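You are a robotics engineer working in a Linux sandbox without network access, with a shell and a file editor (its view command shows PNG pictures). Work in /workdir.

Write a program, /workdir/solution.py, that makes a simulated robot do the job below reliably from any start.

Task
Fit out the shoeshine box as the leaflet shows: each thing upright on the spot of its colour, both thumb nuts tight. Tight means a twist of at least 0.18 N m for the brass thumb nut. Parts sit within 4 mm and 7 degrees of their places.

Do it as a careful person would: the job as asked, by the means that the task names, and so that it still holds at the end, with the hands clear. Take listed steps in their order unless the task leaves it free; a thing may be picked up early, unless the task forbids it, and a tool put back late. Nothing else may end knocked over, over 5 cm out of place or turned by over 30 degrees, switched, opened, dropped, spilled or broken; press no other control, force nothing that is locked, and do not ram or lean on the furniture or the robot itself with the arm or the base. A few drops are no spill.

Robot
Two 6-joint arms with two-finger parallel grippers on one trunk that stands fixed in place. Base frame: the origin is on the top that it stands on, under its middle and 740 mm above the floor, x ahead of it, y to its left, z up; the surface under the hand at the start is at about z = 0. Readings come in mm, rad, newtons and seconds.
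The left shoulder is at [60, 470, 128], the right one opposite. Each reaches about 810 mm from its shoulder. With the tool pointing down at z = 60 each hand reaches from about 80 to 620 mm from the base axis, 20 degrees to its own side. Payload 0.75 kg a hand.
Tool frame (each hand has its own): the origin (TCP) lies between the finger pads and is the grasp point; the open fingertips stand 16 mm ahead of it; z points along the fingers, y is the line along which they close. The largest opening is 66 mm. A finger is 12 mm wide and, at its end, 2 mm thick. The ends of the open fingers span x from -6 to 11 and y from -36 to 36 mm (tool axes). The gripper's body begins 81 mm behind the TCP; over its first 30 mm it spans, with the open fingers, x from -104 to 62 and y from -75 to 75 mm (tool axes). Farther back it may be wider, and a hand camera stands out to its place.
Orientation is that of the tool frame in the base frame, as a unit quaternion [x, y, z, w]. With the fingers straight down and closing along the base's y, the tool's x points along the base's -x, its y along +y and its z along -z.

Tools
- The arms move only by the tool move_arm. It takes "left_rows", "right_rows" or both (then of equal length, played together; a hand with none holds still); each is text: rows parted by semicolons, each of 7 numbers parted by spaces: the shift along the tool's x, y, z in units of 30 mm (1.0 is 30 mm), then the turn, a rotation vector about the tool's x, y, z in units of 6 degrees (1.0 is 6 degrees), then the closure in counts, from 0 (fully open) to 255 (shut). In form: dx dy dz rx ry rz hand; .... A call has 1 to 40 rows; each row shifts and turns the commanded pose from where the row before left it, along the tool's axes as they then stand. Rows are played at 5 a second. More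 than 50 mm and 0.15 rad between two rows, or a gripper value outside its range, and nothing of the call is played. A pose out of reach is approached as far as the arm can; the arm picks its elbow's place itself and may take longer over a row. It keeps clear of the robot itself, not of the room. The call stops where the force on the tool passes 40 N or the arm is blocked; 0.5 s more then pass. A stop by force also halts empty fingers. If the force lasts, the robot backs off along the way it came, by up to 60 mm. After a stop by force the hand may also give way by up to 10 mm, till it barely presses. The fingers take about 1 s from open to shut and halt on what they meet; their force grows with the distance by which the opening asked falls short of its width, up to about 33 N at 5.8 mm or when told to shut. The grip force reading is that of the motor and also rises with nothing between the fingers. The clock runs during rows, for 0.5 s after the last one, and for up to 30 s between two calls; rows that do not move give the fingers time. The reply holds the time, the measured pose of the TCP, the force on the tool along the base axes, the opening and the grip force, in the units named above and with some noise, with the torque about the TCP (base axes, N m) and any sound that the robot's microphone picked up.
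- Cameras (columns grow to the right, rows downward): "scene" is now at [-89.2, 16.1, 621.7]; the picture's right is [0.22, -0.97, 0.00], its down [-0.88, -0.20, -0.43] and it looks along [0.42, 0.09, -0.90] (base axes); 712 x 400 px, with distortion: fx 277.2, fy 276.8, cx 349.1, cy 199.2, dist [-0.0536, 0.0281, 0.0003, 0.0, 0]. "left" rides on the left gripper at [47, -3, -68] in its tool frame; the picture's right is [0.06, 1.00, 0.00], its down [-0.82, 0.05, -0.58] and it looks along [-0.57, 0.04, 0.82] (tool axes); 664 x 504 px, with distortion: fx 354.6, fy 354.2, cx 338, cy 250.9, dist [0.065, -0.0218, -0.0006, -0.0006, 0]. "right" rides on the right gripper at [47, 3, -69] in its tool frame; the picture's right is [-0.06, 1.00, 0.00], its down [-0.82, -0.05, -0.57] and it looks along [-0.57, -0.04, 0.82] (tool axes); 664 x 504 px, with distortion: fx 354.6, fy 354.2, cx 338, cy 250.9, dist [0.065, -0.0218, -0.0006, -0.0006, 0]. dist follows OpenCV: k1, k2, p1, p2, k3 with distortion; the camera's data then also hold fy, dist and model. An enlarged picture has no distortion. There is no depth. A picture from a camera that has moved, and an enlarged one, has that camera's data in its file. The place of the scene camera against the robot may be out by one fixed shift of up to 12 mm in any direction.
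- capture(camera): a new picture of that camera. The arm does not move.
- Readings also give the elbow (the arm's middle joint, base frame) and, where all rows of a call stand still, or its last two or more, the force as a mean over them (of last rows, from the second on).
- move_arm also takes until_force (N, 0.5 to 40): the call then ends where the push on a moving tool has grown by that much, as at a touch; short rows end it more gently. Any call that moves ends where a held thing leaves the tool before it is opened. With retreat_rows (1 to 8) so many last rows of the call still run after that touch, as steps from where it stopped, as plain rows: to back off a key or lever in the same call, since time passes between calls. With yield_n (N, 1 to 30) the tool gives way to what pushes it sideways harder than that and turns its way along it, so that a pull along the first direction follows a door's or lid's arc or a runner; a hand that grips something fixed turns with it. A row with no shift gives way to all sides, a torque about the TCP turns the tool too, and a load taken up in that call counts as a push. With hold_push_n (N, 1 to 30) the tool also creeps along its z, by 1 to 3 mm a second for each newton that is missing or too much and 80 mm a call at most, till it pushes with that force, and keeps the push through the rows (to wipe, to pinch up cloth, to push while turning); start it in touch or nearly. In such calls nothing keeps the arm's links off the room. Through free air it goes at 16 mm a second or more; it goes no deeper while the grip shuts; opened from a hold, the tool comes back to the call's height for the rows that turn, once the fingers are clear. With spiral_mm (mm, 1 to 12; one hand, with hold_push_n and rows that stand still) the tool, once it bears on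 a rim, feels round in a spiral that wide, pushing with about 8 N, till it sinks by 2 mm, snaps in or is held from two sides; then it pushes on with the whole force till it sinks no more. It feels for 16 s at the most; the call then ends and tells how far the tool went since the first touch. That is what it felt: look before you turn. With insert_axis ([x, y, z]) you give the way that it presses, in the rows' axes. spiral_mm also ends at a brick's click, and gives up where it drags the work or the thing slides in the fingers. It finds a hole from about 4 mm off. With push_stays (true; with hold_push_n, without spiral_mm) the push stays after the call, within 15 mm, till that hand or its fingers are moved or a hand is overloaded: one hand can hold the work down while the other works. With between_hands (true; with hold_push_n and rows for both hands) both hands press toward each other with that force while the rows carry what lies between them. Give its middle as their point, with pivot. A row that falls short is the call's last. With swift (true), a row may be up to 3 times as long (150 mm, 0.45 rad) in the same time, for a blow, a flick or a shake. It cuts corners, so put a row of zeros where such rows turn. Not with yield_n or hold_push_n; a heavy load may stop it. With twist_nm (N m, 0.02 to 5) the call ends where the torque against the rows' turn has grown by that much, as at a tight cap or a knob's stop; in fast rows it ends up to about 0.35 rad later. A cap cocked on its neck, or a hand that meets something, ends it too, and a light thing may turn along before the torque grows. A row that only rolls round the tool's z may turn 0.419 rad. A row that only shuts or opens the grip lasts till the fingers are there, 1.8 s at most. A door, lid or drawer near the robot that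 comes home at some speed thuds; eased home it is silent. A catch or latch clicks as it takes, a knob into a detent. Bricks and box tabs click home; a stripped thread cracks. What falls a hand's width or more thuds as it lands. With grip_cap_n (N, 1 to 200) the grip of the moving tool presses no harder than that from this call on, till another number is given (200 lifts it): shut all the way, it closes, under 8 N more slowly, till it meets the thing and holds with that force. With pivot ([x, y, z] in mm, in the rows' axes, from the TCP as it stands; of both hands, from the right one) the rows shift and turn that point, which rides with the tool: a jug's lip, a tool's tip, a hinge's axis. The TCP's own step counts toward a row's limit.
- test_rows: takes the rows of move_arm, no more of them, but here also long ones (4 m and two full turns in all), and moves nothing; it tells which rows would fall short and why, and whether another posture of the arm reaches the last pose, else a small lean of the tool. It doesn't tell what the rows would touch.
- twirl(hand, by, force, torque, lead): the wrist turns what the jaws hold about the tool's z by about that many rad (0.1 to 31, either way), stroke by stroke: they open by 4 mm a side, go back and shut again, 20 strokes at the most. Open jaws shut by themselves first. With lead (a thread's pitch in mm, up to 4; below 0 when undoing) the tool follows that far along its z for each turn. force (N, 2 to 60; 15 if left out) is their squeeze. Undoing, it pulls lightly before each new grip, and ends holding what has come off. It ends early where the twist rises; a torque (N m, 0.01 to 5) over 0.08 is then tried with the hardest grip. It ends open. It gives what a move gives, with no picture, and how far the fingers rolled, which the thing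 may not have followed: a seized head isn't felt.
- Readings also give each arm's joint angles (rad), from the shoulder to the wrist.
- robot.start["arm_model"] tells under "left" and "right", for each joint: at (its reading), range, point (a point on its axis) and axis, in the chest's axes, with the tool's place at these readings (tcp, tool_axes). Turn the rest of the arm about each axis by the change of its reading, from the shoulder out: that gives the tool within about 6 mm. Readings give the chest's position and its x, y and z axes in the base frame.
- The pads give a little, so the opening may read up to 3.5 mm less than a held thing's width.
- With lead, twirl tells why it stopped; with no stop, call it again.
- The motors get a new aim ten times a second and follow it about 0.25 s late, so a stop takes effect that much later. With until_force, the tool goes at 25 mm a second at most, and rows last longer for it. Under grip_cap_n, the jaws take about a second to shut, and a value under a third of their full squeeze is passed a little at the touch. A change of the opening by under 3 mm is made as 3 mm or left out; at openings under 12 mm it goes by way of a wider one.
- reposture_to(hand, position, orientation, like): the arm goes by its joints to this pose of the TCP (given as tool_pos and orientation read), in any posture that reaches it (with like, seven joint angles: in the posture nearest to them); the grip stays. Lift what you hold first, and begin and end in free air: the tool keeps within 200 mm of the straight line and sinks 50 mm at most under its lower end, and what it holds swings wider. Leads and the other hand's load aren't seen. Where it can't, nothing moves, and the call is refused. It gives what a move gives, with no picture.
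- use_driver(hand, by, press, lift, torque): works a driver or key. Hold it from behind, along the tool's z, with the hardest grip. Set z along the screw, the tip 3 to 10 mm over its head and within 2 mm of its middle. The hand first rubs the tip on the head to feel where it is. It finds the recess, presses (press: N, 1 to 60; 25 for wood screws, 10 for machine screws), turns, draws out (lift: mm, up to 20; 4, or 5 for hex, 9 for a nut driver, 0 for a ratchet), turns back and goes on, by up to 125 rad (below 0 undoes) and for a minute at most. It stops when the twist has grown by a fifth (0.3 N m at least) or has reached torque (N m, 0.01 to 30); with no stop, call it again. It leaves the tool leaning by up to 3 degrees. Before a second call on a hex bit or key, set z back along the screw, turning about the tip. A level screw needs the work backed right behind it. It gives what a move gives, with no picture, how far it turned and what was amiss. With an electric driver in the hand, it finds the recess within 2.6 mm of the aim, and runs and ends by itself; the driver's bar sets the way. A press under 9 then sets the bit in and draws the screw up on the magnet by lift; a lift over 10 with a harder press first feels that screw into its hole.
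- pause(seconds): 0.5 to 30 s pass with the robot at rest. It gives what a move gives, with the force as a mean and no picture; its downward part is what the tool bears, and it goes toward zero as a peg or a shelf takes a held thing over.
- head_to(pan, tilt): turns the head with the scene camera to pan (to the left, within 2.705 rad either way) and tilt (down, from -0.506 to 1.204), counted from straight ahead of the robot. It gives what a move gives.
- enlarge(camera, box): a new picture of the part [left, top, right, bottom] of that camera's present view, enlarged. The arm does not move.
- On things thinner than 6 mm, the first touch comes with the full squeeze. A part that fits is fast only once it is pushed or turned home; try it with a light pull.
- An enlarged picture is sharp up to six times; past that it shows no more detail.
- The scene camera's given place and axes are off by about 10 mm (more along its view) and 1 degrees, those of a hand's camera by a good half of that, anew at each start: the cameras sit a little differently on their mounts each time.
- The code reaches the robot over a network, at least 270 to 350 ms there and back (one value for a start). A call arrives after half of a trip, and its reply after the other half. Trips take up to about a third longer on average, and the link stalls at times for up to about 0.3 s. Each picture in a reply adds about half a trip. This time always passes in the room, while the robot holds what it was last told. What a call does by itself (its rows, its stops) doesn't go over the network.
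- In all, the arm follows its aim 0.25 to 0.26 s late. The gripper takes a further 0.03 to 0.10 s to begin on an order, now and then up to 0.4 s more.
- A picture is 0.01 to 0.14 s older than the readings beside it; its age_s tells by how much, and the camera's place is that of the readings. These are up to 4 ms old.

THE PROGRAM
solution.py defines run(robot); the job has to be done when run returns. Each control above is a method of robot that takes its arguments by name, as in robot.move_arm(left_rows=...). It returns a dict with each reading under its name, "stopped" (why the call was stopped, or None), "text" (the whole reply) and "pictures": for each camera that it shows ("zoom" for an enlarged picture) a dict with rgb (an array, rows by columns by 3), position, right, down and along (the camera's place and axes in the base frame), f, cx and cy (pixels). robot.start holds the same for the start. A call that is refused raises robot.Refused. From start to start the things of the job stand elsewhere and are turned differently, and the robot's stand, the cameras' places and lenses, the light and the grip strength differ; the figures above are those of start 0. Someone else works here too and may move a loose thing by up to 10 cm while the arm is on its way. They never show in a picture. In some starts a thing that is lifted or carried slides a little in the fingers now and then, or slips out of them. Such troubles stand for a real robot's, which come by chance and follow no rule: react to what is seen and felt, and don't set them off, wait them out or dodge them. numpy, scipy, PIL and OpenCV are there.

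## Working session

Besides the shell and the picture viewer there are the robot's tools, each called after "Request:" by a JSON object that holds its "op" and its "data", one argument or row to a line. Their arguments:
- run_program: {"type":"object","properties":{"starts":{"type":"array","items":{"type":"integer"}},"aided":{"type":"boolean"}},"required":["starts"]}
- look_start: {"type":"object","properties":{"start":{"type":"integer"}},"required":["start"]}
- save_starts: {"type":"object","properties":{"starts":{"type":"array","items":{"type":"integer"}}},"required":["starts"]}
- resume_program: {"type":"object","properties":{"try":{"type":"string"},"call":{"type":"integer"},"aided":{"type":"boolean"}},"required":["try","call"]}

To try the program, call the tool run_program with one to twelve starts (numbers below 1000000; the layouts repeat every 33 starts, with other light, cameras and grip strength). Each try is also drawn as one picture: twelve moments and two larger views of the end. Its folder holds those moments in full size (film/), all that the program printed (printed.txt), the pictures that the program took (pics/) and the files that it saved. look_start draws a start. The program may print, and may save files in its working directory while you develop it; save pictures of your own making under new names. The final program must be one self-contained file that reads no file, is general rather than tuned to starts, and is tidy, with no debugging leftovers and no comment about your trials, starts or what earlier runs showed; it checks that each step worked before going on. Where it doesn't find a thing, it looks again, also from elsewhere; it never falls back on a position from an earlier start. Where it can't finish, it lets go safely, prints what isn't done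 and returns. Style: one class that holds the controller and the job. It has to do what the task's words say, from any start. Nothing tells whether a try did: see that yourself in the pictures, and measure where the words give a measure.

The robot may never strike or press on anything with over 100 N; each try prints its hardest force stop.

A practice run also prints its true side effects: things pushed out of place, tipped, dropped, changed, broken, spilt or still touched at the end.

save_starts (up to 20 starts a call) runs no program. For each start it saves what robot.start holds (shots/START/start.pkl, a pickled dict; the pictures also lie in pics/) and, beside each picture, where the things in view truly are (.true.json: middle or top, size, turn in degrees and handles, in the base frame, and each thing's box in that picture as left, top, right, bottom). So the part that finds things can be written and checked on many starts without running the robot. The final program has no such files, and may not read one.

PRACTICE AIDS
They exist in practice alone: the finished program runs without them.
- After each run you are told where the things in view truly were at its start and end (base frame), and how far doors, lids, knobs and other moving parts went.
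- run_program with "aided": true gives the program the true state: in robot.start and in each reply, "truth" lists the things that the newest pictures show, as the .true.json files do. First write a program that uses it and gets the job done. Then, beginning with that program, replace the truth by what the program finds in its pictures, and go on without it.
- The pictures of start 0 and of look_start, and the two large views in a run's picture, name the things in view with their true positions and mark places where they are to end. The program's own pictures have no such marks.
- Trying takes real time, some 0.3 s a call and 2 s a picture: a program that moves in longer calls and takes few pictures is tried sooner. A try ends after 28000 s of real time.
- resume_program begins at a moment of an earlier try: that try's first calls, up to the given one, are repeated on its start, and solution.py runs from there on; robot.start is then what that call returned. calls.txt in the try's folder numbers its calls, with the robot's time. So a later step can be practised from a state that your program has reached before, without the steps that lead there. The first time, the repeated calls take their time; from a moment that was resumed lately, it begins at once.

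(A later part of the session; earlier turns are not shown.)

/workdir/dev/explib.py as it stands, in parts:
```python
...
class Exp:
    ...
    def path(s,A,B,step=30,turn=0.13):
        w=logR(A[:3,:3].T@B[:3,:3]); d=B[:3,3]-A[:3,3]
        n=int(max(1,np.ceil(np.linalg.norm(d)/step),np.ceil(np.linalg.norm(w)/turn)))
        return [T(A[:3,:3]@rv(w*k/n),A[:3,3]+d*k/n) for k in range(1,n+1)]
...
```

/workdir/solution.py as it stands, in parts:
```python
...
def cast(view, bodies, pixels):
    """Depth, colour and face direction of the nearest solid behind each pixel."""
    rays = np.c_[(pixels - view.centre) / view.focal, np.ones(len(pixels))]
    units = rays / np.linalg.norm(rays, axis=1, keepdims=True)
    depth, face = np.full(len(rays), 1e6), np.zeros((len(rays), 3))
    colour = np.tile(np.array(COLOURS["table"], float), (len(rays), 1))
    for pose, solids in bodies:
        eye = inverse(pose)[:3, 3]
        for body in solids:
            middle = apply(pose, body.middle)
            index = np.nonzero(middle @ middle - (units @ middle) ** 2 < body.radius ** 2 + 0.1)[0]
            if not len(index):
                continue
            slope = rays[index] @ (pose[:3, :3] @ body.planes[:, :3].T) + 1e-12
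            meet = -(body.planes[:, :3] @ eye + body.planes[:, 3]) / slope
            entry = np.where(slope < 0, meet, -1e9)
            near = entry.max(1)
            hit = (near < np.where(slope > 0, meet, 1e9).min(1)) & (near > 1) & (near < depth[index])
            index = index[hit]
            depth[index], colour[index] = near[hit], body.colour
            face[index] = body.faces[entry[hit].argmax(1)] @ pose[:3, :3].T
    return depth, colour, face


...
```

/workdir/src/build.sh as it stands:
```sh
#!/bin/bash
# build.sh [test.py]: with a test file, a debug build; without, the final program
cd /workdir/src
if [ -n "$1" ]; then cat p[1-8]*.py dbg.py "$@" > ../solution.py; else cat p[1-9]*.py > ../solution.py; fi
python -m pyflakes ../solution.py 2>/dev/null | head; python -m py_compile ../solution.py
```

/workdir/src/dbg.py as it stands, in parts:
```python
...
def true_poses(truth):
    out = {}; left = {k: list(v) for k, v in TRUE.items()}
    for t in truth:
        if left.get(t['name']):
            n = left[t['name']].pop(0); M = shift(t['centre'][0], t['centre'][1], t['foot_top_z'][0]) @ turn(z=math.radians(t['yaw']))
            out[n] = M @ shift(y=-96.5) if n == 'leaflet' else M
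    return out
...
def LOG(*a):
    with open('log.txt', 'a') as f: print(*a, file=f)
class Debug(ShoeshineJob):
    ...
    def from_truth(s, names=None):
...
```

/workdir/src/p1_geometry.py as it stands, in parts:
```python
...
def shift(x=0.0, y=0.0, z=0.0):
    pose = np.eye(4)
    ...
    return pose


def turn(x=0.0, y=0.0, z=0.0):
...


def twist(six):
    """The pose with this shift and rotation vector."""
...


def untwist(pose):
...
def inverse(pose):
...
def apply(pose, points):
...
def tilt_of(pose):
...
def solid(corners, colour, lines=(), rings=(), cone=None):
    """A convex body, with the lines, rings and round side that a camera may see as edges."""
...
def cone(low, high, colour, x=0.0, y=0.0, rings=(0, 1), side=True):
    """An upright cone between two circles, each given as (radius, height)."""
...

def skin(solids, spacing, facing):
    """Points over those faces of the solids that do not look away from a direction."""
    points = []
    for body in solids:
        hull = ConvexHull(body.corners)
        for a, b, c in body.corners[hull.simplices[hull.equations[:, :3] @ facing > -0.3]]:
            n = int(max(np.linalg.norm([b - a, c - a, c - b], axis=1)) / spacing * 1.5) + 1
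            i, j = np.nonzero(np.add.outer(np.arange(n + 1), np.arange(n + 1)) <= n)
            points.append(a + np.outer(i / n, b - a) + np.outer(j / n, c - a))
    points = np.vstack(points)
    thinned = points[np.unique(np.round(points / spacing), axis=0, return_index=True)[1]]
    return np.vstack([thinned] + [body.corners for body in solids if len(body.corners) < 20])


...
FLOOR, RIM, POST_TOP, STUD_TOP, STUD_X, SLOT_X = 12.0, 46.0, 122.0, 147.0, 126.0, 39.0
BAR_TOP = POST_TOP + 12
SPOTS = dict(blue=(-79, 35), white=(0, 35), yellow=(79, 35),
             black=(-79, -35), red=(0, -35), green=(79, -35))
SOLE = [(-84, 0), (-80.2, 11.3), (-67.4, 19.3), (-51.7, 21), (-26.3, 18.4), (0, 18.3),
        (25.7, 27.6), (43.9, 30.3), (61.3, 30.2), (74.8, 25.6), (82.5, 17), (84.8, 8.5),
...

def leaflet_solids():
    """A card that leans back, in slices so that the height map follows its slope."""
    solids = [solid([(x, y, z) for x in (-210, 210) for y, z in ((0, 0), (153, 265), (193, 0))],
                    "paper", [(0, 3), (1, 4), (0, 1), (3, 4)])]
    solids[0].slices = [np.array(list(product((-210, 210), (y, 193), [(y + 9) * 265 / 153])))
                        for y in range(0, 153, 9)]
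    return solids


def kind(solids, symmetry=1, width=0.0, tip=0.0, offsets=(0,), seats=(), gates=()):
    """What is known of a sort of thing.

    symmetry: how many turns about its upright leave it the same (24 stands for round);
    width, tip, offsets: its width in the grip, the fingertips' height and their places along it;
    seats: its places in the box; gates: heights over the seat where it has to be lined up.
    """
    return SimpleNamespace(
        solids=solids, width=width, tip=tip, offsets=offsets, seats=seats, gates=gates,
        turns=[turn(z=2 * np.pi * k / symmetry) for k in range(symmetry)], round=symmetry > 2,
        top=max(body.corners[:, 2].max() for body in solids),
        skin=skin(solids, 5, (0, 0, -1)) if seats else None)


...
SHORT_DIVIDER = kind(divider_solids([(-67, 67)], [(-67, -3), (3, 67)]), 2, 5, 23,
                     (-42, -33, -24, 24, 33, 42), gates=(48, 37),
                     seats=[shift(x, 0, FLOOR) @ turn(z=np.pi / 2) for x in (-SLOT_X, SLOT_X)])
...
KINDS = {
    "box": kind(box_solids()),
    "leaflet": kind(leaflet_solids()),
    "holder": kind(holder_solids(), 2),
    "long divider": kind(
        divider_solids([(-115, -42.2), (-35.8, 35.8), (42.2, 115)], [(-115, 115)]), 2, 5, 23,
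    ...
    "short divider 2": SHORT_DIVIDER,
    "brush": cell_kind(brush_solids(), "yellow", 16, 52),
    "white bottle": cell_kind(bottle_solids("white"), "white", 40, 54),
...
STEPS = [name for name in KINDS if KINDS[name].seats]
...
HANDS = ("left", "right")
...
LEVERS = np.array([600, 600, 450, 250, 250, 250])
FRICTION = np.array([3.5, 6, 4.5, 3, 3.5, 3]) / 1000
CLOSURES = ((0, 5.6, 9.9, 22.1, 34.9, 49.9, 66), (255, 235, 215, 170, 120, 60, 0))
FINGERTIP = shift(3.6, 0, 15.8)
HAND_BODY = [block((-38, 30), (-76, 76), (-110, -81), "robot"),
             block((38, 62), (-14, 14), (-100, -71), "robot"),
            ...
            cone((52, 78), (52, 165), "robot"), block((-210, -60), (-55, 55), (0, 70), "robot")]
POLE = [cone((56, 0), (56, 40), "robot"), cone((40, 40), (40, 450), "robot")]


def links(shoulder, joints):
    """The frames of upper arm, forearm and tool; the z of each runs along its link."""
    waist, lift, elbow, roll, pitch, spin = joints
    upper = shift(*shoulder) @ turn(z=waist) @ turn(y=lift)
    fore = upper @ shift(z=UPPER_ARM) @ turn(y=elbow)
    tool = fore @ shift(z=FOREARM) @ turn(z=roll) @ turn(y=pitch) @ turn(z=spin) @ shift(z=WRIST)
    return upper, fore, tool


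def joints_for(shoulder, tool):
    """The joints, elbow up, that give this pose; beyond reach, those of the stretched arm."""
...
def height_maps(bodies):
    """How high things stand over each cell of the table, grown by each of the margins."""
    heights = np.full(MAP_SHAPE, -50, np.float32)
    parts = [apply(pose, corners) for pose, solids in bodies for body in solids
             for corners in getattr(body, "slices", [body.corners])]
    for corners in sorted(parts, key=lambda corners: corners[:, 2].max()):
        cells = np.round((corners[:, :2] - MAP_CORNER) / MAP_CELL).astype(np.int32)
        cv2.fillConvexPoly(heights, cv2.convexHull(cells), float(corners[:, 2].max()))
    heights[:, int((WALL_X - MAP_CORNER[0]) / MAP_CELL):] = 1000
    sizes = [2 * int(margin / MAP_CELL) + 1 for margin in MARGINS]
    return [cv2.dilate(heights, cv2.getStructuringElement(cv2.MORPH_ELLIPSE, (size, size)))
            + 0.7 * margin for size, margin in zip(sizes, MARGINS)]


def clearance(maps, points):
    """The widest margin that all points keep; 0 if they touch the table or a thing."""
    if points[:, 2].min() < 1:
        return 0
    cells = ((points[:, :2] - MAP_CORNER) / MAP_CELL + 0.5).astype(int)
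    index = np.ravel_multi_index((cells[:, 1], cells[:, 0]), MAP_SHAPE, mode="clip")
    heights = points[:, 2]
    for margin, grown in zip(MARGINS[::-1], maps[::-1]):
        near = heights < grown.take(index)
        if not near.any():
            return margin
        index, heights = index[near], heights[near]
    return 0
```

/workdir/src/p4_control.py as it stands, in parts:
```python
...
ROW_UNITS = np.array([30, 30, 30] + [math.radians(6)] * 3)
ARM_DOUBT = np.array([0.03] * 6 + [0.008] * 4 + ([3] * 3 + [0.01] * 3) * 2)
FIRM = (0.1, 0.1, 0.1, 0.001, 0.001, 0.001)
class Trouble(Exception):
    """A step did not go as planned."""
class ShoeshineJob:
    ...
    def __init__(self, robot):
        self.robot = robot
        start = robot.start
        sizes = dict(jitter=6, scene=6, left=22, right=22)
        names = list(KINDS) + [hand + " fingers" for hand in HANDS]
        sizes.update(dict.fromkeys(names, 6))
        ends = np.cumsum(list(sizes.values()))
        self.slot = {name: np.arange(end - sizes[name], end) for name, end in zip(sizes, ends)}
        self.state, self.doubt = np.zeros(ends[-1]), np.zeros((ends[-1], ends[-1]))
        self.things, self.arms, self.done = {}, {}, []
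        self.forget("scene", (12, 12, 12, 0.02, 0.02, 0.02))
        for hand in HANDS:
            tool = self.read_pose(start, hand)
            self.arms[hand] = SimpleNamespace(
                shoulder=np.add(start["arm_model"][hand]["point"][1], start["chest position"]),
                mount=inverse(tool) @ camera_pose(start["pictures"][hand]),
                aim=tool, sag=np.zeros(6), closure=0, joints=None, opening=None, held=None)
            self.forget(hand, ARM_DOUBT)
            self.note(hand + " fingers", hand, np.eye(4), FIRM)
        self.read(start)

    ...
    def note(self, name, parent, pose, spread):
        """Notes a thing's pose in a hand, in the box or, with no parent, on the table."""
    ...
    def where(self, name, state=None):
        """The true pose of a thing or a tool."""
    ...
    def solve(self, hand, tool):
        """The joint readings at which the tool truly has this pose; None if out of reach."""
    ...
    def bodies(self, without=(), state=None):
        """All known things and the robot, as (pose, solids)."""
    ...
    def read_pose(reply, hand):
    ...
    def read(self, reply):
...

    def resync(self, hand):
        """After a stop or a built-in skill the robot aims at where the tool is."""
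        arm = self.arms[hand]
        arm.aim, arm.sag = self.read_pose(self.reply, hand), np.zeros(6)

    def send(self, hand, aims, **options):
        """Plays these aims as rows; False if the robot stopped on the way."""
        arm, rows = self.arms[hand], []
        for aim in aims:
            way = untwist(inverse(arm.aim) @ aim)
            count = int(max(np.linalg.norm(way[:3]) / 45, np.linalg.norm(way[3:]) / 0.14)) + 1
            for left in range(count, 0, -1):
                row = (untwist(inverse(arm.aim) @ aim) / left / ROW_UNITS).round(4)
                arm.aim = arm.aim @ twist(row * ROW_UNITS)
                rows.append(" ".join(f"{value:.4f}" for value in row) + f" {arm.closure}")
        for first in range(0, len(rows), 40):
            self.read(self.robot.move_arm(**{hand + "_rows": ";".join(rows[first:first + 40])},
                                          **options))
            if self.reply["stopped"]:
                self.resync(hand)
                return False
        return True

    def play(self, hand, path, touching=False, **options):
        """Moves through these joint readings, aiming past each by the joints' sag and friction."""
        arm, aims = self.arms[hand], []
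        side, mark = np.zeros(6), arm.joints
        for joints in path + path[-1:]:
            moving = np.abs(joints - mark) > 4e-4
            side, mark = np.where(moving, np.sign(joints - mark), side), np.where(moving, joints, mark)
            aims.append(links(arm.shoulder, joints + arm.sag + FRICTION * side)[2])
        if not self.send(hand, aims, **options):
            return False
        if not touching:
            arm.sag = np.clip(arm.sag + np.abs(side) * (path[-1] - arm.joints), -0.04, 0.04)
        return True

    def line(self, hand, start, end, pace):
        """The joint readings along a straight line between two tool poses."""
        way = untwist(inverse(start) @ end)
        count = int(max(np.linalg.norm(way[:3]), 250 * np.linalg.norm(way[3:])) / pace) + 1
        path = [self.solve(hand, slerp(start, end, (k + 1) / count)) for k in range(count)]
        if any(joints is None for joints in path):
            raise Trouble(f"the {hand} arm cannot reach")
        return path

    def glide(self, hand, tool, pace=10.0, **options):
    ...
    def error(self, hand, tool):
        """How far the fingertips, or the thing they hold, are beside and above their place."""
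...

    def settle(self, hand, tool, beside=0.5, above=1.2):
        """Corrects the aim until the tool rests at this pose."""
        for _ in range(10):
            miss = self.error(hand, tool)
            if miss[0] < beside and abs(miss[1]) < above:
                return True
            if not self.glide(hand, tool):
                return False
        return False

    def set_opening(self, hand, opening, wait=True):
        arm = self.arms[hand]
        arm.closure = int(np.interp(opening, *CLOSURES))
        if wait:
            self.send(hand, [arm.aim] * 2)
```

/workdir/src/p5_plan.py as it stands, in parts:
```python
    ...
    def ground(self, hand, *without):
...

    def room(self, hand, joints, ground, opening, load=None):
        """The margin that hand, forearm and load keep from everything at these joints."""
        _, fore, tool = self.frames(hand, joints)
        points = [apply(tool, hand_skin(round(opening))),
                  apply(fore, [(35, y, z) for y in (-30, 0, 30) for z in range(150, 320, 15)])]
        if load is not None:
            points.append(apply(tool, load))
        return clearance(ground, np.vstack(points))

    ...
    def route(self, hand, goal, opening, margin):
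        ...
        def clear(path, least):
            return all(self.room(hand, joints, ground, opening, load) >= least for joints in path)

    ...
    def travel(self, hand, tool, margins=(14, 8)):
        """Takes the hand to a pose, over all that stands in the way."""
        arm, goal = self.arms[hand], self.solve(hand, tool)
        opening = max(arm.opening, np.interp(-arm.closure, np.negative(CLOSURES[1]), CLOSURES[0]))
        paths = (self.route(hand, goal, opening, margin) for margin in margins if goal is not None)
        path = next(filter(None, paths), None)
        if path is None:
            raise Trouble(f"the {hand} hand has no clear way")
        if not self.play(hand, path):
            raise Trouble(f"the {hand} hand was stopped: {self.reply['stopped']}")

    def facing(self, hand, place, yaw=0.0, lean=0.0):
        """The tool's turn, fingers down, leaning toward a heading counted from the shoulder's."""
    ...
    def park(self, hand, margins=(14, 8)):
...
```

View /workdir/tmp/a.png

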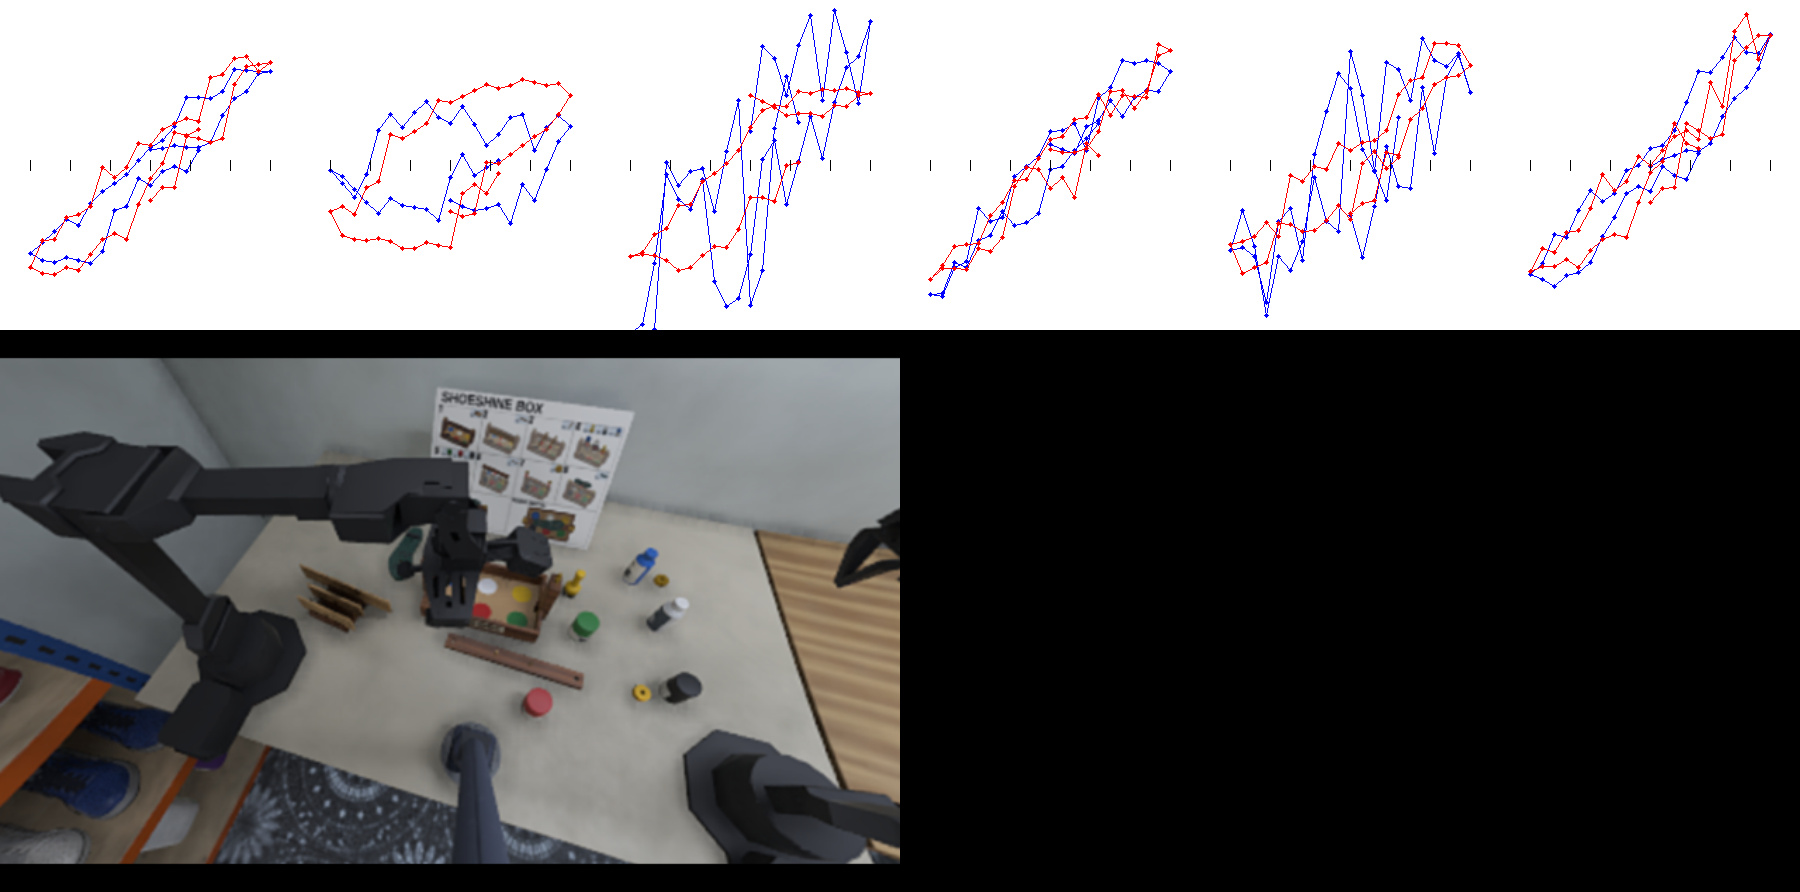

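```bash
cd /workdir/src; cat > t2.py <<'E'
def run(robot):
    j = Debug(robot); j.keep = False
    j.note('box', None, shift(330, 0, 0) @ turn(z=1.57), FIRM)
    j.park('left', (26,)); h = 'right'; arm = j.arms[h]; p = (340, 10, 200)
    tool = shift(*p) @ j.facing(h, p, 0, .15); j.travel(h, tool); out = []
    def seq(tag, calls, **k):
        rec = []
        for steps in calls:
            aims = []; a = arm.aim
            for d in steps: a = shift(*d) @ a; aims.append(a)
            j.send(h, aims, **k); qa = joints_for(arm.shoulder, arm.aim); e = j.read_pose(j.reply, h)[:3, 3] - arm.aim[:3, 3]
            rec.append(np.r_[(arm.joints - qa) * 1000, apply(turn(z=-qa[0]), e), j.reply[h + '_contact_force'], j.reply['time']])
        out.append((tag, np.array(rec)))
    seq('zero', [[(0, 0, 0)]] * 10)
    seq('tiny', [[(0, 0, .05)], [(0, 0, -.05)]] * 5)
    seq('down.5', [[(0, 0, -.5)]] * 14)
    seq('down5x.1', [[(0, 0, -.1)] * 5] * 10)
    seq('down.5 force', [[(0, 0, -.5)]] * 10, until_force=20)
    seq('side.5', [[(.43, -.25, 0)]] * 14)
    seq('zero3', [[(0, 0, 0)] * 3] * 6)
    pickle.dump(out, open('h.pkl', 'wb')); LOG(j.reply['text'])
E
./build.sh t2.py
```

```text
(no output)
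```

Request:
{"op": "run_program", "data": {
  "starts": [0]
}}

```text
start 0: the program ran to its end; ended at 102 s after 76 calls; force stops 0; side effects: none; picture: runs/013_start0/film.png
truly, at the start (base frame, mm): shoeshine box middle [297.0, 81.0, 74.0], turned -83.0 degrees; long divider middle [266.0, 369.0, 34.0], turned -100.0 degrees; short divider middle [197.0, 380.0, 34.0], turned -100.0 degrees; short divider middle [231.0, 374.0, 34.0], turned -100.0 degrees; blue cleaner bottle middle [386.0, -298.0, 48.0], turned 89.0 degrees; white whitener bottle middle [352.0, -358.0, 48.0], turned -14.0 degrees; yellow dauber brush middle [231.0, -120.0, 39.0], turned 125.0 degrees; black cream jar middle [139.0, -281.0, 28.0], turned -74.0 degrees; red cream jar middle [179.0, -206.0, 28.0], turned 151.0 degrees; green cream jar middle [271.0, -255.0, 28.0], turned 126.0 degrees; bridge bar middle [144.0, 42.0, 12.0], turned -90.0 degrees; green footrest middle [433.0, 331.0, 11.0], turned 42.0 degrees; brass thumb nut middle [255.0, -382.0, 8.0], turned -102.0 degrees; brass thumb nut middle [495.0, -344.0, 8.0], turned 14.0 degrees; leaflet middle [573.0, -40.0, 133.0], turned -91.0 degrees; wooden divider holder middle [231.0, 374.0, 13.0], turned -100.0 degrees
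truly, at the end (base frame, mm): shoeshine box middle [297.0, 81.0, 74.0], turned -83.0 degrees; long divider middle [266.0, 369.0, 34.0], turned -100.0 degrees; short divider middle [197.0, 380.0, 34.0], turned -100.0 degrees; short divider middle [231.0, 374.0, 34.0], turned -100.0 degrees; blue cleaner bottle middle [386.0, -298.0, 48.0], turned 89.0 degrees; white whitener bottle middle [352.0, -358.0, 48.0], turned -14.0 degrees; yellow dauber brush middle [231.0, -120.0, 39.0], turned 125.0 degrees; black cream jar middle [139.0, -281.0, 28.0], turned -74.0 degrees; red cream jar middle [179.0, -206.0, 28.0], turned 151.0 degrees; green cream jar middle [271.0, -255.0, 28.0], turned 126.0 degrees; bridge bar middle [144.0, 42.0, 12.0], turned -90.0 degrees; green footrest middle [433.0, 331.0, 11.0], turned 42.0 degrees; brass thumb nut middle [255.0, -382.0, 8.0], turned -102.0 degrees; brass thumb nut middle [495.0, -344.0, 8.0], turned 14.0 degrees; leaflet middle [573.0, -40.0, 133.0], turned -91.0 degrees; wooden divider holder middle [231.0, 374.0, 13.0], turned -100.0 degrees
```

```bash
cd /workdir; python - <<'E'
import pickle,numpy as np
for tag,r in pickle.load(open('/workdir/runs/013_start0/h.pkl','rb')):
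    print(tag)
    for k,n in ((1,'sh'),(2,'el'),(4,'wr'),(6,'rad'),(7,'tan'),(8,'z'),(11,'fz')): print('  ',n,' '.join('%.1f'%x for x in r[:,k]))
E
```

```text
zero
   sh -0.2 -0.2 0.6 1.3 1.1 1.8 1.8 2.8 2.6 3.2
   el -3.6 -3.6 -5.5 -6.7 -6.0 -7.2 -7.2 -9.0 -8.3 -9.5
   wr 6.1 6.1 7.1 7.7 7.2 7.7 7.7 8.5 8.0 8.6
   rad -0.8 -0.8 -0.7 -0.6 -0.6 -0.5 -0.5 -0.4 -0.4 -0.3
   tan -0.5 -0.5 -0.5 -0.4 -0.4 -0.4 -0.4 -0.4 -0.4 -0.4
   z 1.1 1.1 1.2 1.2 1.1 1.1 1.1 1.1 1.0 1.0
   fz -4.2 -2.3 -2.7 -2.5 -3.3 -2.8 -3.0 -1.9 -1.7 -1.7
tiny
   sh 2.9 3.7 3.4 3.5 3.9 3.8 3.7 3.6 3.1 3.3
   el -8.5 -10.0 -9.0 -9.3 -9.4 -9.1 -8.7 -8.4 -8.1 -8.6
   wr 7.8 8.6 7.8 8.1 7.9 7.6 7.4 7.1 7.3 7.7
   rad -0.3 -0.2 -0.2 -0.2 -0.1 -0.1 -0.1 -0.1 -0.2 -0.2
   tan -0.4 -0.3 -0.3 -0.3 -0.3 -0.3 -0.3 -0.3 -0.1 -0.1
   z 0.8 0.9 0.7 0.8 0.6 0.6 0.5 0.5 0.6 0.7
   fz -1.7 -0.9 -2.3 -1.1 -1.4 -2.2 -1.4 -0.8 -2.0 -0.7
down.5
   sh 4.1 6.3 8.6 6.8 10.8 11.6 10.6 11.9 13.3 12.0 13.9 14.2 15.1 16.8
   el -11.3 -9.8 -18.7 -8.8 -17.3 -15.4 -9.8 -12.8 -17.1 -10.3 -14.4 -16.2 -19.3 -24.7
   wr 9.6 8.6 13.4 7.0 14.3 13.3 8.7 10.5 13.3 7.1 9.3 10.8 13.0 16.7
   rad -0.2 -0.0 0.3 0.2 0.1 0.1 0.2 0.4 0.4 0.7 0.9 0.9 0.9 1.0
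   tan -0.1 0.0 -0.1 -0.2 -0.2 -0.2 -0.1 -0.1 -0.0 -0.1 -0.1 -0.0 -0.1 -0.1
   z 1.1 -0.6 0.8 -1.2 -0.9 -1.9 -3.0 -2.8 -2.3 -3.6 -3.4 -3.0 -2.6 -1.9
   fz -0.3 2.6 -4.0 3.0 3.2 3.4 2.8 2.8 2.4 3.5 2.3 2.5 2.2 1.8
down5x.1
   sh 15.1 15.7 15.6 15.8 16.6 15.5 17.5 17.5 18.0 18.2
   el -16.5 -18.9 -16.8 -17.9 -19.0 -16.0 -21.2 -15.0 -17.3 -18.4
   wr 10.2 12.0 11.8 12.7 12.9 11.1 15.9 9.8 11.5 12.4
   rad 1.1 1.1 0.9 0.9 1.0 0.9 0.8 1.2 1.2 1.2
   tan -0.2 -0.2 -0.0 -0.0 -0.1 -0.1 -0.1 -0.1 -0.1 -0.1
   z -3.4 -3.0 -3.6 -3.4 -3.5 -3.8 -3.4 -5.2 -4.8 -4.6
   fz 2.2 1.4 1.7 2.5 3.2 3.5 2.1 2.7 2.3 2.3
down.5 force
   sh 19.6 19.2 19.4 20.3 20.6 20.3 20.2 24.3 22.5 22.9
   el -22.3 -18.7 -19.8 -21.3 -22.9 -20.0 -21.2 -27.4 -21.8 -23.9
   wr 14.9 11.8 12.6 13.3 14.6 12.0 13.2 18.1 14.3 16.0
   rad 1.3 1.4 1.4 1.5 1.5 1.6 1.5 1.7 1.5 1.5
   tan -0.2 -0.1 -0.1 -0.1 -0.1 -0.1 -0.1 -0.4 -0.1 -0.1
   z -4.2 -5.0 -4.8 -4.8 -4.5 -5.2 -4.8 -5.2 -5.9 -5.5
   fz 2.8 3.3 2.5 2.4 2.4 2.2 3.1 3.3 3.0 2.2
side.5
   sh 22.5 19.7 19.1 19.1 19.9 19.4 19.4 18.0 18.4 18.6 18.5 18.7 15.4 19.1
   el -23.4 -16.5 -15.5 -15.5 -13.4 -12.6 -12.5 -10.0 -11.5 -12.5 -12.6 -12.3 -6.8 -14.5
   wr 16.0 10.1 9.7 9.7 8.5 8.2 8.1 7.0 9.0 9.8 10.0 9.5 4.6 12.0
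   rad 1.4 1.4 1.3 1.3 1.3 1.2 1.2 1.0 0.8 0.8 0.8 0.9 0.9 0.7
   tan 0.3 0.8 1.2 1.7 0.9 1.2 1.7 1.3 0.7 1.2 1.6 1.0 1.5 0.8
   z -5.4 -5.9 -5.9 -5.9 -7.0 -7.0 -7.0 -7.0 -6.8 -6.6 -6.5 -6.7 -6.5 -6.3
   fz 1.6 2.6 1.4 2.4 2.0 2.5 1.8 -0.1 -0.2 0.7 2.1 -0.5 -1.3 -2.0
zero3
   sh 18.0 17.2 17.8 18.0 18.1 16.7
   el -13.5 -12.5 -14.2 -15.2 -15.8 -14.6
   wr 11.1 9.2 10.3 11.2 11.6 11.8
   rad 0.7 0.9 0.9 0.9 0.9 0.7
   tan 0.5 0.3 0.3 0.3 0.3 0.3
   z -6.0 -5.8 -5.6 -5.4 -5.3 -4.9
   fz -0.9 -2.0 -0.4 -0.9 -0.1 0.6
```

```bash
cd /workdir/src; python - <<'E'
import re
def sub(f,a,b,cnt=1):
    s=open(f).read(); assert a in s,(f,a); open(f,'w').write(s.replace(a,b,cnt))
def between(f,a,b,new):
    s=open(f).read(); i=s.index(a); k=s.index(b,i) if b else len(s); open(f,'w').write(s[:i]+new+s[k:])
g='p1_geometry.py'
sub(g,'FRICTION = np.array([3.5, 6, 4.5, 3, 3.5, 3]) / 1000\n','')
between(g,'POLE = [','\n\n\ndef links','''POLE = [cone((56, 0), (56, 20), "robot"), cone((40, 20), (40, 130), "robot"),
        slope([(x, y, z) for y in (-32, 32) for x, z in ((25, 130), (-40, 130), (-210, 560))],
              "robot")]''')
between(g,'def leaflet_solids','def kind(','''def leaflet_solids():
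    wedge = [(x, y, z) for y in (-210, 210) for x, z in ((0, 0), (-193, 0), (-153, 265))]
    return [slope(wedge, "paper", [(0, 3), (2, 5), (0, 2), (3, 5)])]


''')
sub(g,'def skin(','''def slope(corners, colour, lines=()):
    """A wedge that rises from its first corner to its third, cut into steps for the height map."""
    body = solid(corners, colour, lines)
    (low, y, foot), (high, _, top) = corners[0], corners[2]
    back = body.corners[:, 0].min()
    body.steps = [np.array(list(product((low + (high - low) * k / 20, back), (-y, y),
                                        [foot + (top - foot) * (k + 1) / 20]))) for k in range(20)]
    return body


def skin(''')
sub(g,'"slices"','"steps"')
sub(g,'''            slope = rays''' if False else 'def clearance(maps, points):','def clearance(maps, points, floor):')
sub(g,'''0 if they touch the table or a thing."""
    if points[:, 2].min() < 1:''','''0 if they touch a thing or are under floor."""
    if points[:, 2].min() < floor:''')
sub(g,'''        turns=[turn''','''        grasps=[shift(offset, 0, tip + 5 * abs(math.sin(lean))) @ turn(z=flip) @ turn(y=np.pi - lean)
                @ inverse(FINGERTIP) for offset, lean, flip
                in product(offsets, LEANS, (0,) if symmetry > 1 else (0, np.pi))],
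        turns=[turn''')
sub(g,'FINGERTIP = shift(3.6, 0, 15.8)\n','')
sub(g,'BAR_TOP = POST_TOP + 12\n','BAR_TOP = POST_TOP + 12\nFINGERTIP = shift(3.6, 0, 15.8)\nLEANS = (-0.45, -0.22, 0, 0.17, 0.34, 0.51, 0.68)\n')
sub(g,'"yellow", 16, 52','"yellow", 18, 52')
s=open(g).read().replace('def slope(','def wedge(').replace('        slope([','        wedge([').replace('''    wedge = [(x, y, z)''','''    corners = [(x, y, z)''').replace('[slope(wedge,','[wedge(corners,'); open(g,'w').write(s)
sub('dbg.py',"M @ shift(y=-96.5)","M @ shift(y=-96.5) @ turn(z=-np.pi / 2)")
c='p4_control.py'
sub(c,'([3] * 3 + [0.01] * 3) * 2)','[3] * 3 + [0.01] * 3 + [5] * 3 + [0.012] * 3)')
sub(c,'aim=tool, sag=np.zeros(6),','aim=tool, goal=tool, bias=np.zeros(6),')
between(c,'    def resync','    def send','''    def resync(self, hand):
        """After a stop or a built-in skill the robot aims at where the tool is."""
        arm = self.arms[hand]
        arm.aim = arm.goal = self.read_pose(self.reply, hand)
        arm.bias = np.zeros(6)

''')
between(c,'    def play','    def line','''    def play(self, hand, path, **options):
        """Moves through these joint readings, aiming beside them by the arm's present bias."""
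        arm = self.arms[hand]
        goals = [links(arm.shoulder, joints)[2] for joints in path + path[-1:]]
        arm.goal = goals[-1]
        return self.send(hand, [shift(*goal[:3, 3]) @ twist(arm.bias) @ shift(*-goal[:3, 3]) @ goal
                                for goal in goals], **options)

    def correct(self, hand, height=True):
        """Adds to the bias what sag and friction have kept the tool short of its last goal."""
        arm = self.arms[hand]
        now = links(arm.shoulder, arm.joints)[2]
        miss = np.r_[arm.goal[:3, 3] - now[:3, 3], 0.7 * untwist(arm.goal @ inverse(now))[3:]]
        miss[2] *= 0.7 * height
        limit = np.array([7, 7, 12, 0.03, 0.03, 0.03])
        arm.bias = np.clip(arm.bias + miss, -limit, limit)

''')
between(c,'    def settle','    def set_opening','''    def settle(self, hand, tool, beside, above=2.0):
        """Corrects the aim until the tool rests at this pose."""
        for attempt in range(12):
            miss = self.error(hand, tool)
            if miss[0] < beside * (1 + attempt / 16) and abs(miss[1]) < above:
                return True
            self.correct(hand)
            if not self.glide(hand, tool, 5):
                return False
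        return False

    def lower(self, hand, tool, steer=True, slack=0.8):
        """Goes straight down to a pose in short moves; False if something holds the tool up."""
        height = max(self.error(hand, tool)[1], 0)
        asked = height
        while height > slack:
            if height - asked > 9:
                return False
            if steer:
                self.correct(hand, height=False)
            step = max(1.5, min(0.6 * height, 12)) + (height - asked > 1.5)
            start, asked = shift(z=asked) @ tool, asked - step
            if not self.play(hand, self.line(hand, start, shift(z=asked) @ tool, 4)):
                return False
            height = self.error(hand, tool)[1]
        return True

''')
p='p5_plan.py'
sub(p,'opening, load=None):','opening, load=None, floor=1):')
sub(p,'np.vstack(points))','np.vstack(points), floor)')
sub(p,'''            return all(self.room(hand, joints, ground, opening, load) >= least for joints in path)''','''            return all(self.room(hand, joints, ground, opening, load, 2 * least - 8) >= least
                       for joints in path)''')
sub(p,'''        if not self.play(hand, path):
            raise''','''        arm.bias = np.zeros(6)
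        if not self.play(hand, path):
            raise''')
open(p,'a').write('''    def strain(self, hand, tool, ground, opening, rise):
        """How awkward a tool pose is that has to be reached from rise above it."""
        low = self.solve(hand, tool)
        high = None if low is None else self.solve(hand, shift(z=rise) @ tool)
        room = 0 if high is None else self.room(hand, low, ground, opening)
        if not room:
            return np.inf
        return (9 / room ** 2 + 10 * max(0, 0.9 - min(low[2], high[2])) ** 2
                + 1.5 * (np.pi - tilt_of(tool)) ** 2 + 0.03 * low[5] ** 2 + 0.3 * low[3] ** 2)

    def easiest(self, hand, name, poses, grasp, ground, taking):
        """The least strain, and its pose, with which a grasp serves a thing at one of the poses."""
        sort = KINDS[name]
        opening, rise = sort.width + (12 if taking else 7), sort.gates[0] + 3
        if taking or poses[0][2, 3] < 1:
            rise = max(sort.top - sort.tip + 12, 32)
        choices = [pose @ spin for pose in poses for spin in sort.turns]
        strains = [self.strain(hand, pose @ grasp, ground, opening, rise) for pose in choices]
        return min(strains), choices[int(np.argmin(strains))]

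    def seats(self, name):
        """The free places in the box for this thing."""
        taken = [self.things[other].pose[:3, 3] for other in self.done]
        return [self.where("box") @ seat for seat in KINDS[name].seats
                if all(np.linalg.norm(seat[:3, 3] - place) > 15 or KINDS[other] is not KINDS[name]
                       for other, place in zip(self.done, taken))]

    def free_spots(self, name):
        """Places on the table, with room around them, between the two arms."""
        maps, sort = height_maps(self.bodies((name, *HANDS))), KINDS[name]
        spots = []
        for x, y, yaw in product(range(110, 460, 20), range(-240, 260, 20),
                                 (0,) if sort.round else (0, 0.8, 1.6, 2.4)):
            pose = shift(x, y) @ turn(z=yaw)
            room = clearance(maps, apply(pose, sort.skin), -1)
            if room >= 14:
                spots.append((math.hypot(x - 60, 470 + abs(y)) - 6 * room, pose))
        chosen = []
        for _, pose in sorted(spots, key=lambda spot: spot[0]):
            if all(np.linalg.norm(pose[:2, 3] - other[:2, 3]) > 50 for other in chosen):
                chosen.append(pose)
        return chosen[:5]

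    def plan(self, name):
        """Chooses hand, grasp and goal for a thing: its seat, or a stop on the way there."""
        sort = KINDS[name]
        grounds = {hand: self.ground(hand, name) for hand in HANDS}
        ways = list(product(HANDS, sort.grasps))

        def survey(poses, taking):
            return [self.easiest(hand, name, poses, grasp, grounds[hand], taking)
                    for hand, grasp in ways]

        def cheapest(takes, puts):
            costs = [take[0] + put[0] + (grasp[0, 3] / 90) ** 2 * (not sort.round)
                     for take, put, (_, grasp) in zip(takes, puts, ways)]
            return min(costs), int(np.argmin(costs))

        takes = survey([self.where(name)], True)
        seats = self.seats(name)
        if len(seats) > 1:
            seats = [max(seats, key=lambda seat: np.linalg.norm(
                seat[:2, 3] - self.where(name)[:2, 3]))]
        puts = survey(seats, False)
        (cost, way), goal = cheapest(takes, puts), seats[0]
        if cost > 3.5:
            stops = (self.seats(name) if sort is SHORT_DIVIDER
                     else [] if name == "long divider" else self.free_spots(name))
            for stop in stops:
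                first, first_way = cheapest(takes, survey([stop], False))
                total = first + cheapest(survey([stop], True), puts)[0] + 1.5
                if total < cost:
                    cost, way, goal = total, first_way, stop
        if cost == np.inf:
            raise Trouble(f"no hand can bring the {name} to its place")
        hand, grasp = ways[way]
        return SimpleNamespace(hand=hand, goal=goal, cost=cost, direct=goal is seats[0],
                               grasp=inverse(self.where(name)) @ takes[way][1] @ grasp)

''')
E
cat > /workdir/dev/plan_all.py <<'E'
import pickle,sys,time,json,os
sys.path.insert(0,'/workdir')
from solution import *
os.chdir('/workdir/tmp')
def job(s):
    st=pickle.load(open(f'/workdir/shots/{s}/start.pkl','rb')); j=Debug(SimpleNamespace(start=st)); th={}
    for c in('scene','left','right'):
        for t in json.load(open(f'/workdir/shots/{s}/pics/000_{c}.true.json'))['things']: th[t['name']+str(t['centre'])]=t
    j.robot.truth=list(th.values()); j.from_truth()
    for h in HANDS:
        p=j.arms[h].shoulder+(250,-20*np.sign(j.arms[h].shoulder[1]),160); j.arms[h].joints=j.solve(h,shift(*p)@j.facing(h,p))
    return j
if __name__=='__main__':
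  for s in map(int,sys.argv[1:]):
    j=job(s); out=[]; t=time.time()
    for n in STEPS:
        txt=''
        for k in range(3):
            try: p=j.plan(n)
            except Trouble as e: txt+='FAIL'; j.note(n,'box',inverse(j.where('box'))@j.seats(n)[0],FIRM); break
            txt+='%s%d'%(p.hand[0].upper(),round(np.degrees(np.pi-tilt_of(p.grasp))))+('' if KINDS[n].round else '@%d'%p.grasp[0,3])+('(%.1f)'%p.cost if p.direct else '>')
            j.note(n,'box',inverse(j.where('box'))@p.goal,FIRM)
            if p.direct: break
        j.done.append(n); out.append(txt)
    print(s,' '.join(out),'%.0fs'%(time.time()-t),flush=True)
E
./build.sh t1.py; cd ../dev; (python plan_all.py $(seq 0 2 32) > /tmp/a.txt &  python plan_all.py $(seq 1 2 32) > /tmp/b.txt; wait); cat /tmp/a.txt /tmp/b.txt | sort -n
```

```text
0 L0@-16(0.3) L10@-32(0.7) L0@36(0.6) L19(0.9) R29(0.9) R0>L19(0.7) R0(0.7) R19(0.9) R39(2.2) L0@3(0.0) R0>L0(0.6) R0(0.7) L0@-10(0.6) 4s
1 L29@-15(1.9) L29@-37(2.6) L10@-32(0.6) R29(1.2) R13(0.5) R0(0.1) R0>L0(2.4) R19(1.7) R0(2.5) R19@61(0.9) L10(0.7) R0(0.7) L26@-3(2.1) 3s
2 L10@0(0.4) L13@30(0.8) L0@45(0.6) R13(1.7) R29(1.3) L29(1.7) R10(0.8) R19(1.0) R39(2.2) L10@0(0.2) L10(0.7) R10(0.7) L10@-13(0.8) 2s
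3 L0@-16(0.3) L10@-32(0.6) L0@45(0.6) L19(0.7) R29(0.9) R0>L0(0.1) R0(0.7) R19(0.9) R39(2.1) L0@-3(0.0) R10>L0(0.6) R0(0.7) L0@-10(0.7) 4s
4 L0@-16(0.3) L13@30(0.6) L13@30(0.5) R0(2.5) R29(0.9) R0>L0(0.1) R10(0.8) R19(1.0) L29(1.2) L0@-3(0.1) L19(1.8) L10(0.7) L0@-10(0.3) 3s
5 L39@-12(2.8) L29@28>R13@30(0.5) L26@34(1.7) R10(0.1) R0(0.1) R0(0.1) R26(1.5) R0(0.6) R13(0.3) R10@14(0.2) R19(1.3) R0(0.6) L13@-7>R0@-10(0.6) 2s
6 L10@-19(0.4) L13@30(1.0) L10@-32(0.6) R0(0.2) R19(0.4) R29(1.3) R0(0.7) R10(0.2) R19(1.2) FAIL L29(3.1) R0(0.6) L10@-13(0.8) 2s
7 L0@-16(0.3) L10@-32(0.6) L0@36(0.5) R0(0.1) R19(0.5) R29(2.4) R10(0.4) R19(0.5) L19(0.7) L10@-14(0.2) R0>L0(0.6) R0(0.6) L10@-13(0.8) 3s
8 L19@-1(1.5) L29@-28(2.1) L10@-32(0.6) R0(0.1) R10(0.4) R29(1.1) R19(0.7) R10(0.2) R19(0.7) R10@14(0.3) R39(2.3) R0(0.6) L19@-15(1.6) 2s
9 L19@-1(1.4) L26@34(1.9) L10@-32(0.6) R29(1.1) R19(0.4) R0(0.1) R10>L0(1.5) L19(1.3) R0(3.1) L10@59(0.8) R0>L0(0.6) R0(0.6) L29@-9(1.6) 4s
10 L29@15(1.8) L13@30>R13@-30(0.5) L13@30(0.8) R0(0.2) R0(0.1) R19(0.4) R0(0.6) R10(0.3) R10(0.3) R0@-3(0.1) R29(1.4) R0(0.6) L29@-18(1.7) 2s
11 L0@-16(0.3) L13@30(0.6) L13@30(0.5) R39(2.6) R29(1.1) L26(1.3) R10(0.8) L10(0.4) R39(2.4) L0@-3(0.1) R0>L0(0.6) R10(0.7) L0@-10(1.2) 3s
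12 L19@-1(0.9) L26@-43(2.1) L0@36(0.6) R0(0.2) R10(0.1) R26(0.9) R0(0.7) R19(0.6) R19(0.9) R10@0(0.2) R39(2.2) R0(0.7) L19@-15(1.3) 2s
13 L0@-16(0.2) L10@-32(0.5) L0@36(0.5) R10(3.1) R29(1.4) R0>L0(0.1) R13(0.9) L10(0.7) R39(2.9) L0@3(0.2) R0>L0(0.6) R10(0.7) L0@-17(0.8) 4s
14 L19@-1(0.9) L29@-37(2.8) L10@-32(0.6) R0(0.2) R10(0.1) R19(0.6) R10(0.4) R10(0.4) R10(0.8) FAIL R26(1.9) R0(0.6) L19@-15(1.1) 2s
15 L10@-19(0.4) L10@-32(0.5) L10@-32(0.5) R10(0.2) R10(0.3) R19(0.7) R0>L10(0.7) R19(1.9) R0>L10(0.7) L10@14(0.3) R10(0.9) L19(1.4) L10@-14(0.8) 4s
16 L10@-19(0.5) L10@-32(0.6) L10@-41(0.7) R0(2.1) R29(1.0) R0>L0(0.1) R13(0.8) R26(1.4) L39(2.7) L10@14(0.2) L29(1.6) L0(0.6) L10@-13(0.9) 3s
17 L10@0(0.4) L10@-32(0.6) L0@36(0.5) R0>L19(0.8) L29(1.1) R0>L0(0.1) R26(1.4) R29(1.6) L29(1.6) L10@0(0.2) R0>L0(0.6) R10(0.8) L10@-13(0.9) 5s
18 L29@-15(1.9) L13@30>R0@-45(0.7) L13@30(0.7) R0(0.1) R0(0.1) R19(0.4) R0(0.6) R0(0.6) R10(0.3) R0@56(0.5) R29(1.4) R10(0.9) L26@-24(1.6) 2s
19 L0@-16(0.3) L0@-36(0.6) L13@30(0.5) L39(2.7) L0(0.1) R0>L0(0.1) R13(0.9) R19(1.3) R39(2.5) L0@-18(0.7) R0>L0(0.6) R10(0.7) L0@-17(0.8) 4s
20 L39@-12(3.0) L19@-34>R10@-41(1.0) L10@-41(0.8) R0(0.1) R19(0.4) R29(1.1) R0(0.6) R10(0.7) R19(1.1) R10@-14(0.3) R19(0.9) R39(2.4) L0@-10>R19@-12(0.7) 2s
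21 L0@-16(0.3) L10@-32(0.6) L13@30(0.5) R0(0.4) R19(0.6) R29(3.2) R0(0.7) L10(0.8) R29(1.5) L0@-11(0.6) R0>L0(0.6) R0(0.6) L0@-17(0.4) 3s
22 L10@-19(0.6) L26@34(2.5) L0@36(0.6) R0(0.2) R19(0.4) R29(1.2) R0(0.7) R10(0.7) R19(0.9) R10@14(0.3) R39(2.8) R0(0.6) L19@-15(1.1) 2s
23 L19@-1(1.2) L13@30>R13@-30(0.5) L10@-32(0.6) R0(0.1) L29(0.8) R19(0.7) R10(0.4) R10(0.2) R10(0.4) L10@-59(0.8) R29(1.7) R0(0.6) L19@-15(1.3) 2s
24 L0@-16(0.3) L10@-32(0.6) L0@36(0.5) R0(0.2) R19(0.4) R29(1.9) R0(0.7) R19(1.0) R29(1.4) L0@-11(0.2) R39(3.2) R0(0.6) L0@-10(0.8) 2s
25 L19@1(1.0) R29@28(1.8) L10@-32(0.5) R0(0.2) R10(0.3) R29(1.0) R0(0.6) R10(0.6) R19(1.2) L29@64(2.2) R39(2.4) R0(0.6) L19@-15(1.2) 2s
26 L10@-19(0.3) L19@-25(1.3) L13@30(0.6) R0(0.2) R10(0.1) R19(0.5) R0(0.7) R0(0.6) R10(0.4) R0@56(0.6) R29(1.8) R0(0.6) L10@-13(0.8) 2s
27 L0@-16(0.2) L10@-32(0.6) L0@45(0.6) R0(0.1) R10(0.2) R29(1.0) R0(0.6) R10(0.7) R19(1.3) L0@-11(0.1) R39(2.4) L29(1.8) L0@-10(0.8) 2s
28 L0@-16(0.3) L10@-32(0.6) L0@45(0.6) L29(1.0) R29(0.9) R0>L0(0.2) R0(0.7) R19(1.0) R39(2.0) L0@-3(0.3) L29(1.7) R19>L0(0.6) L0@-10(0.6) 4s
29 L0@-16(0.3) L0@-29(0.5) L13@30(0.5) R26(1.5) R29(0.8) R0>L0(0.1) R10(0.4) R19(0.9) R29(1.9) L0@3(0.2) R0>L0(0.6) R0(0.6) L0@-10(0.6) 4s
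30 L29@-4(3.3) R39@31(2.8) R39@40(3.5) R0(0.1) R0(0.1) R0(0.1) R13(0.4) R0(0.6) R0(0.6) R0@-3(0.1) R10(0.7) R0(0.6) L39@-6(2.8) 2s
31 L0@16(0.3) L13@39(0.8) L0@45(0.6) R0(1.3) L10(0.2) L39(2.7) R0(0.7) R19(0.9) R39(2.3) L0@-11(0.1) L19(1.0) R10(0.7) L0@-10(0.6) 2s
32 L0@-16(0.3) L13@30(0.6) L13@30(0.5) L26(1.0) R19(0.4) R10(0.3) R0>L10(0.5) R29(1.8) L39(2.6) L0@-3(0.1) R0>L0(0.6) R10(0.7) L10@-14(0.9) 4s
```

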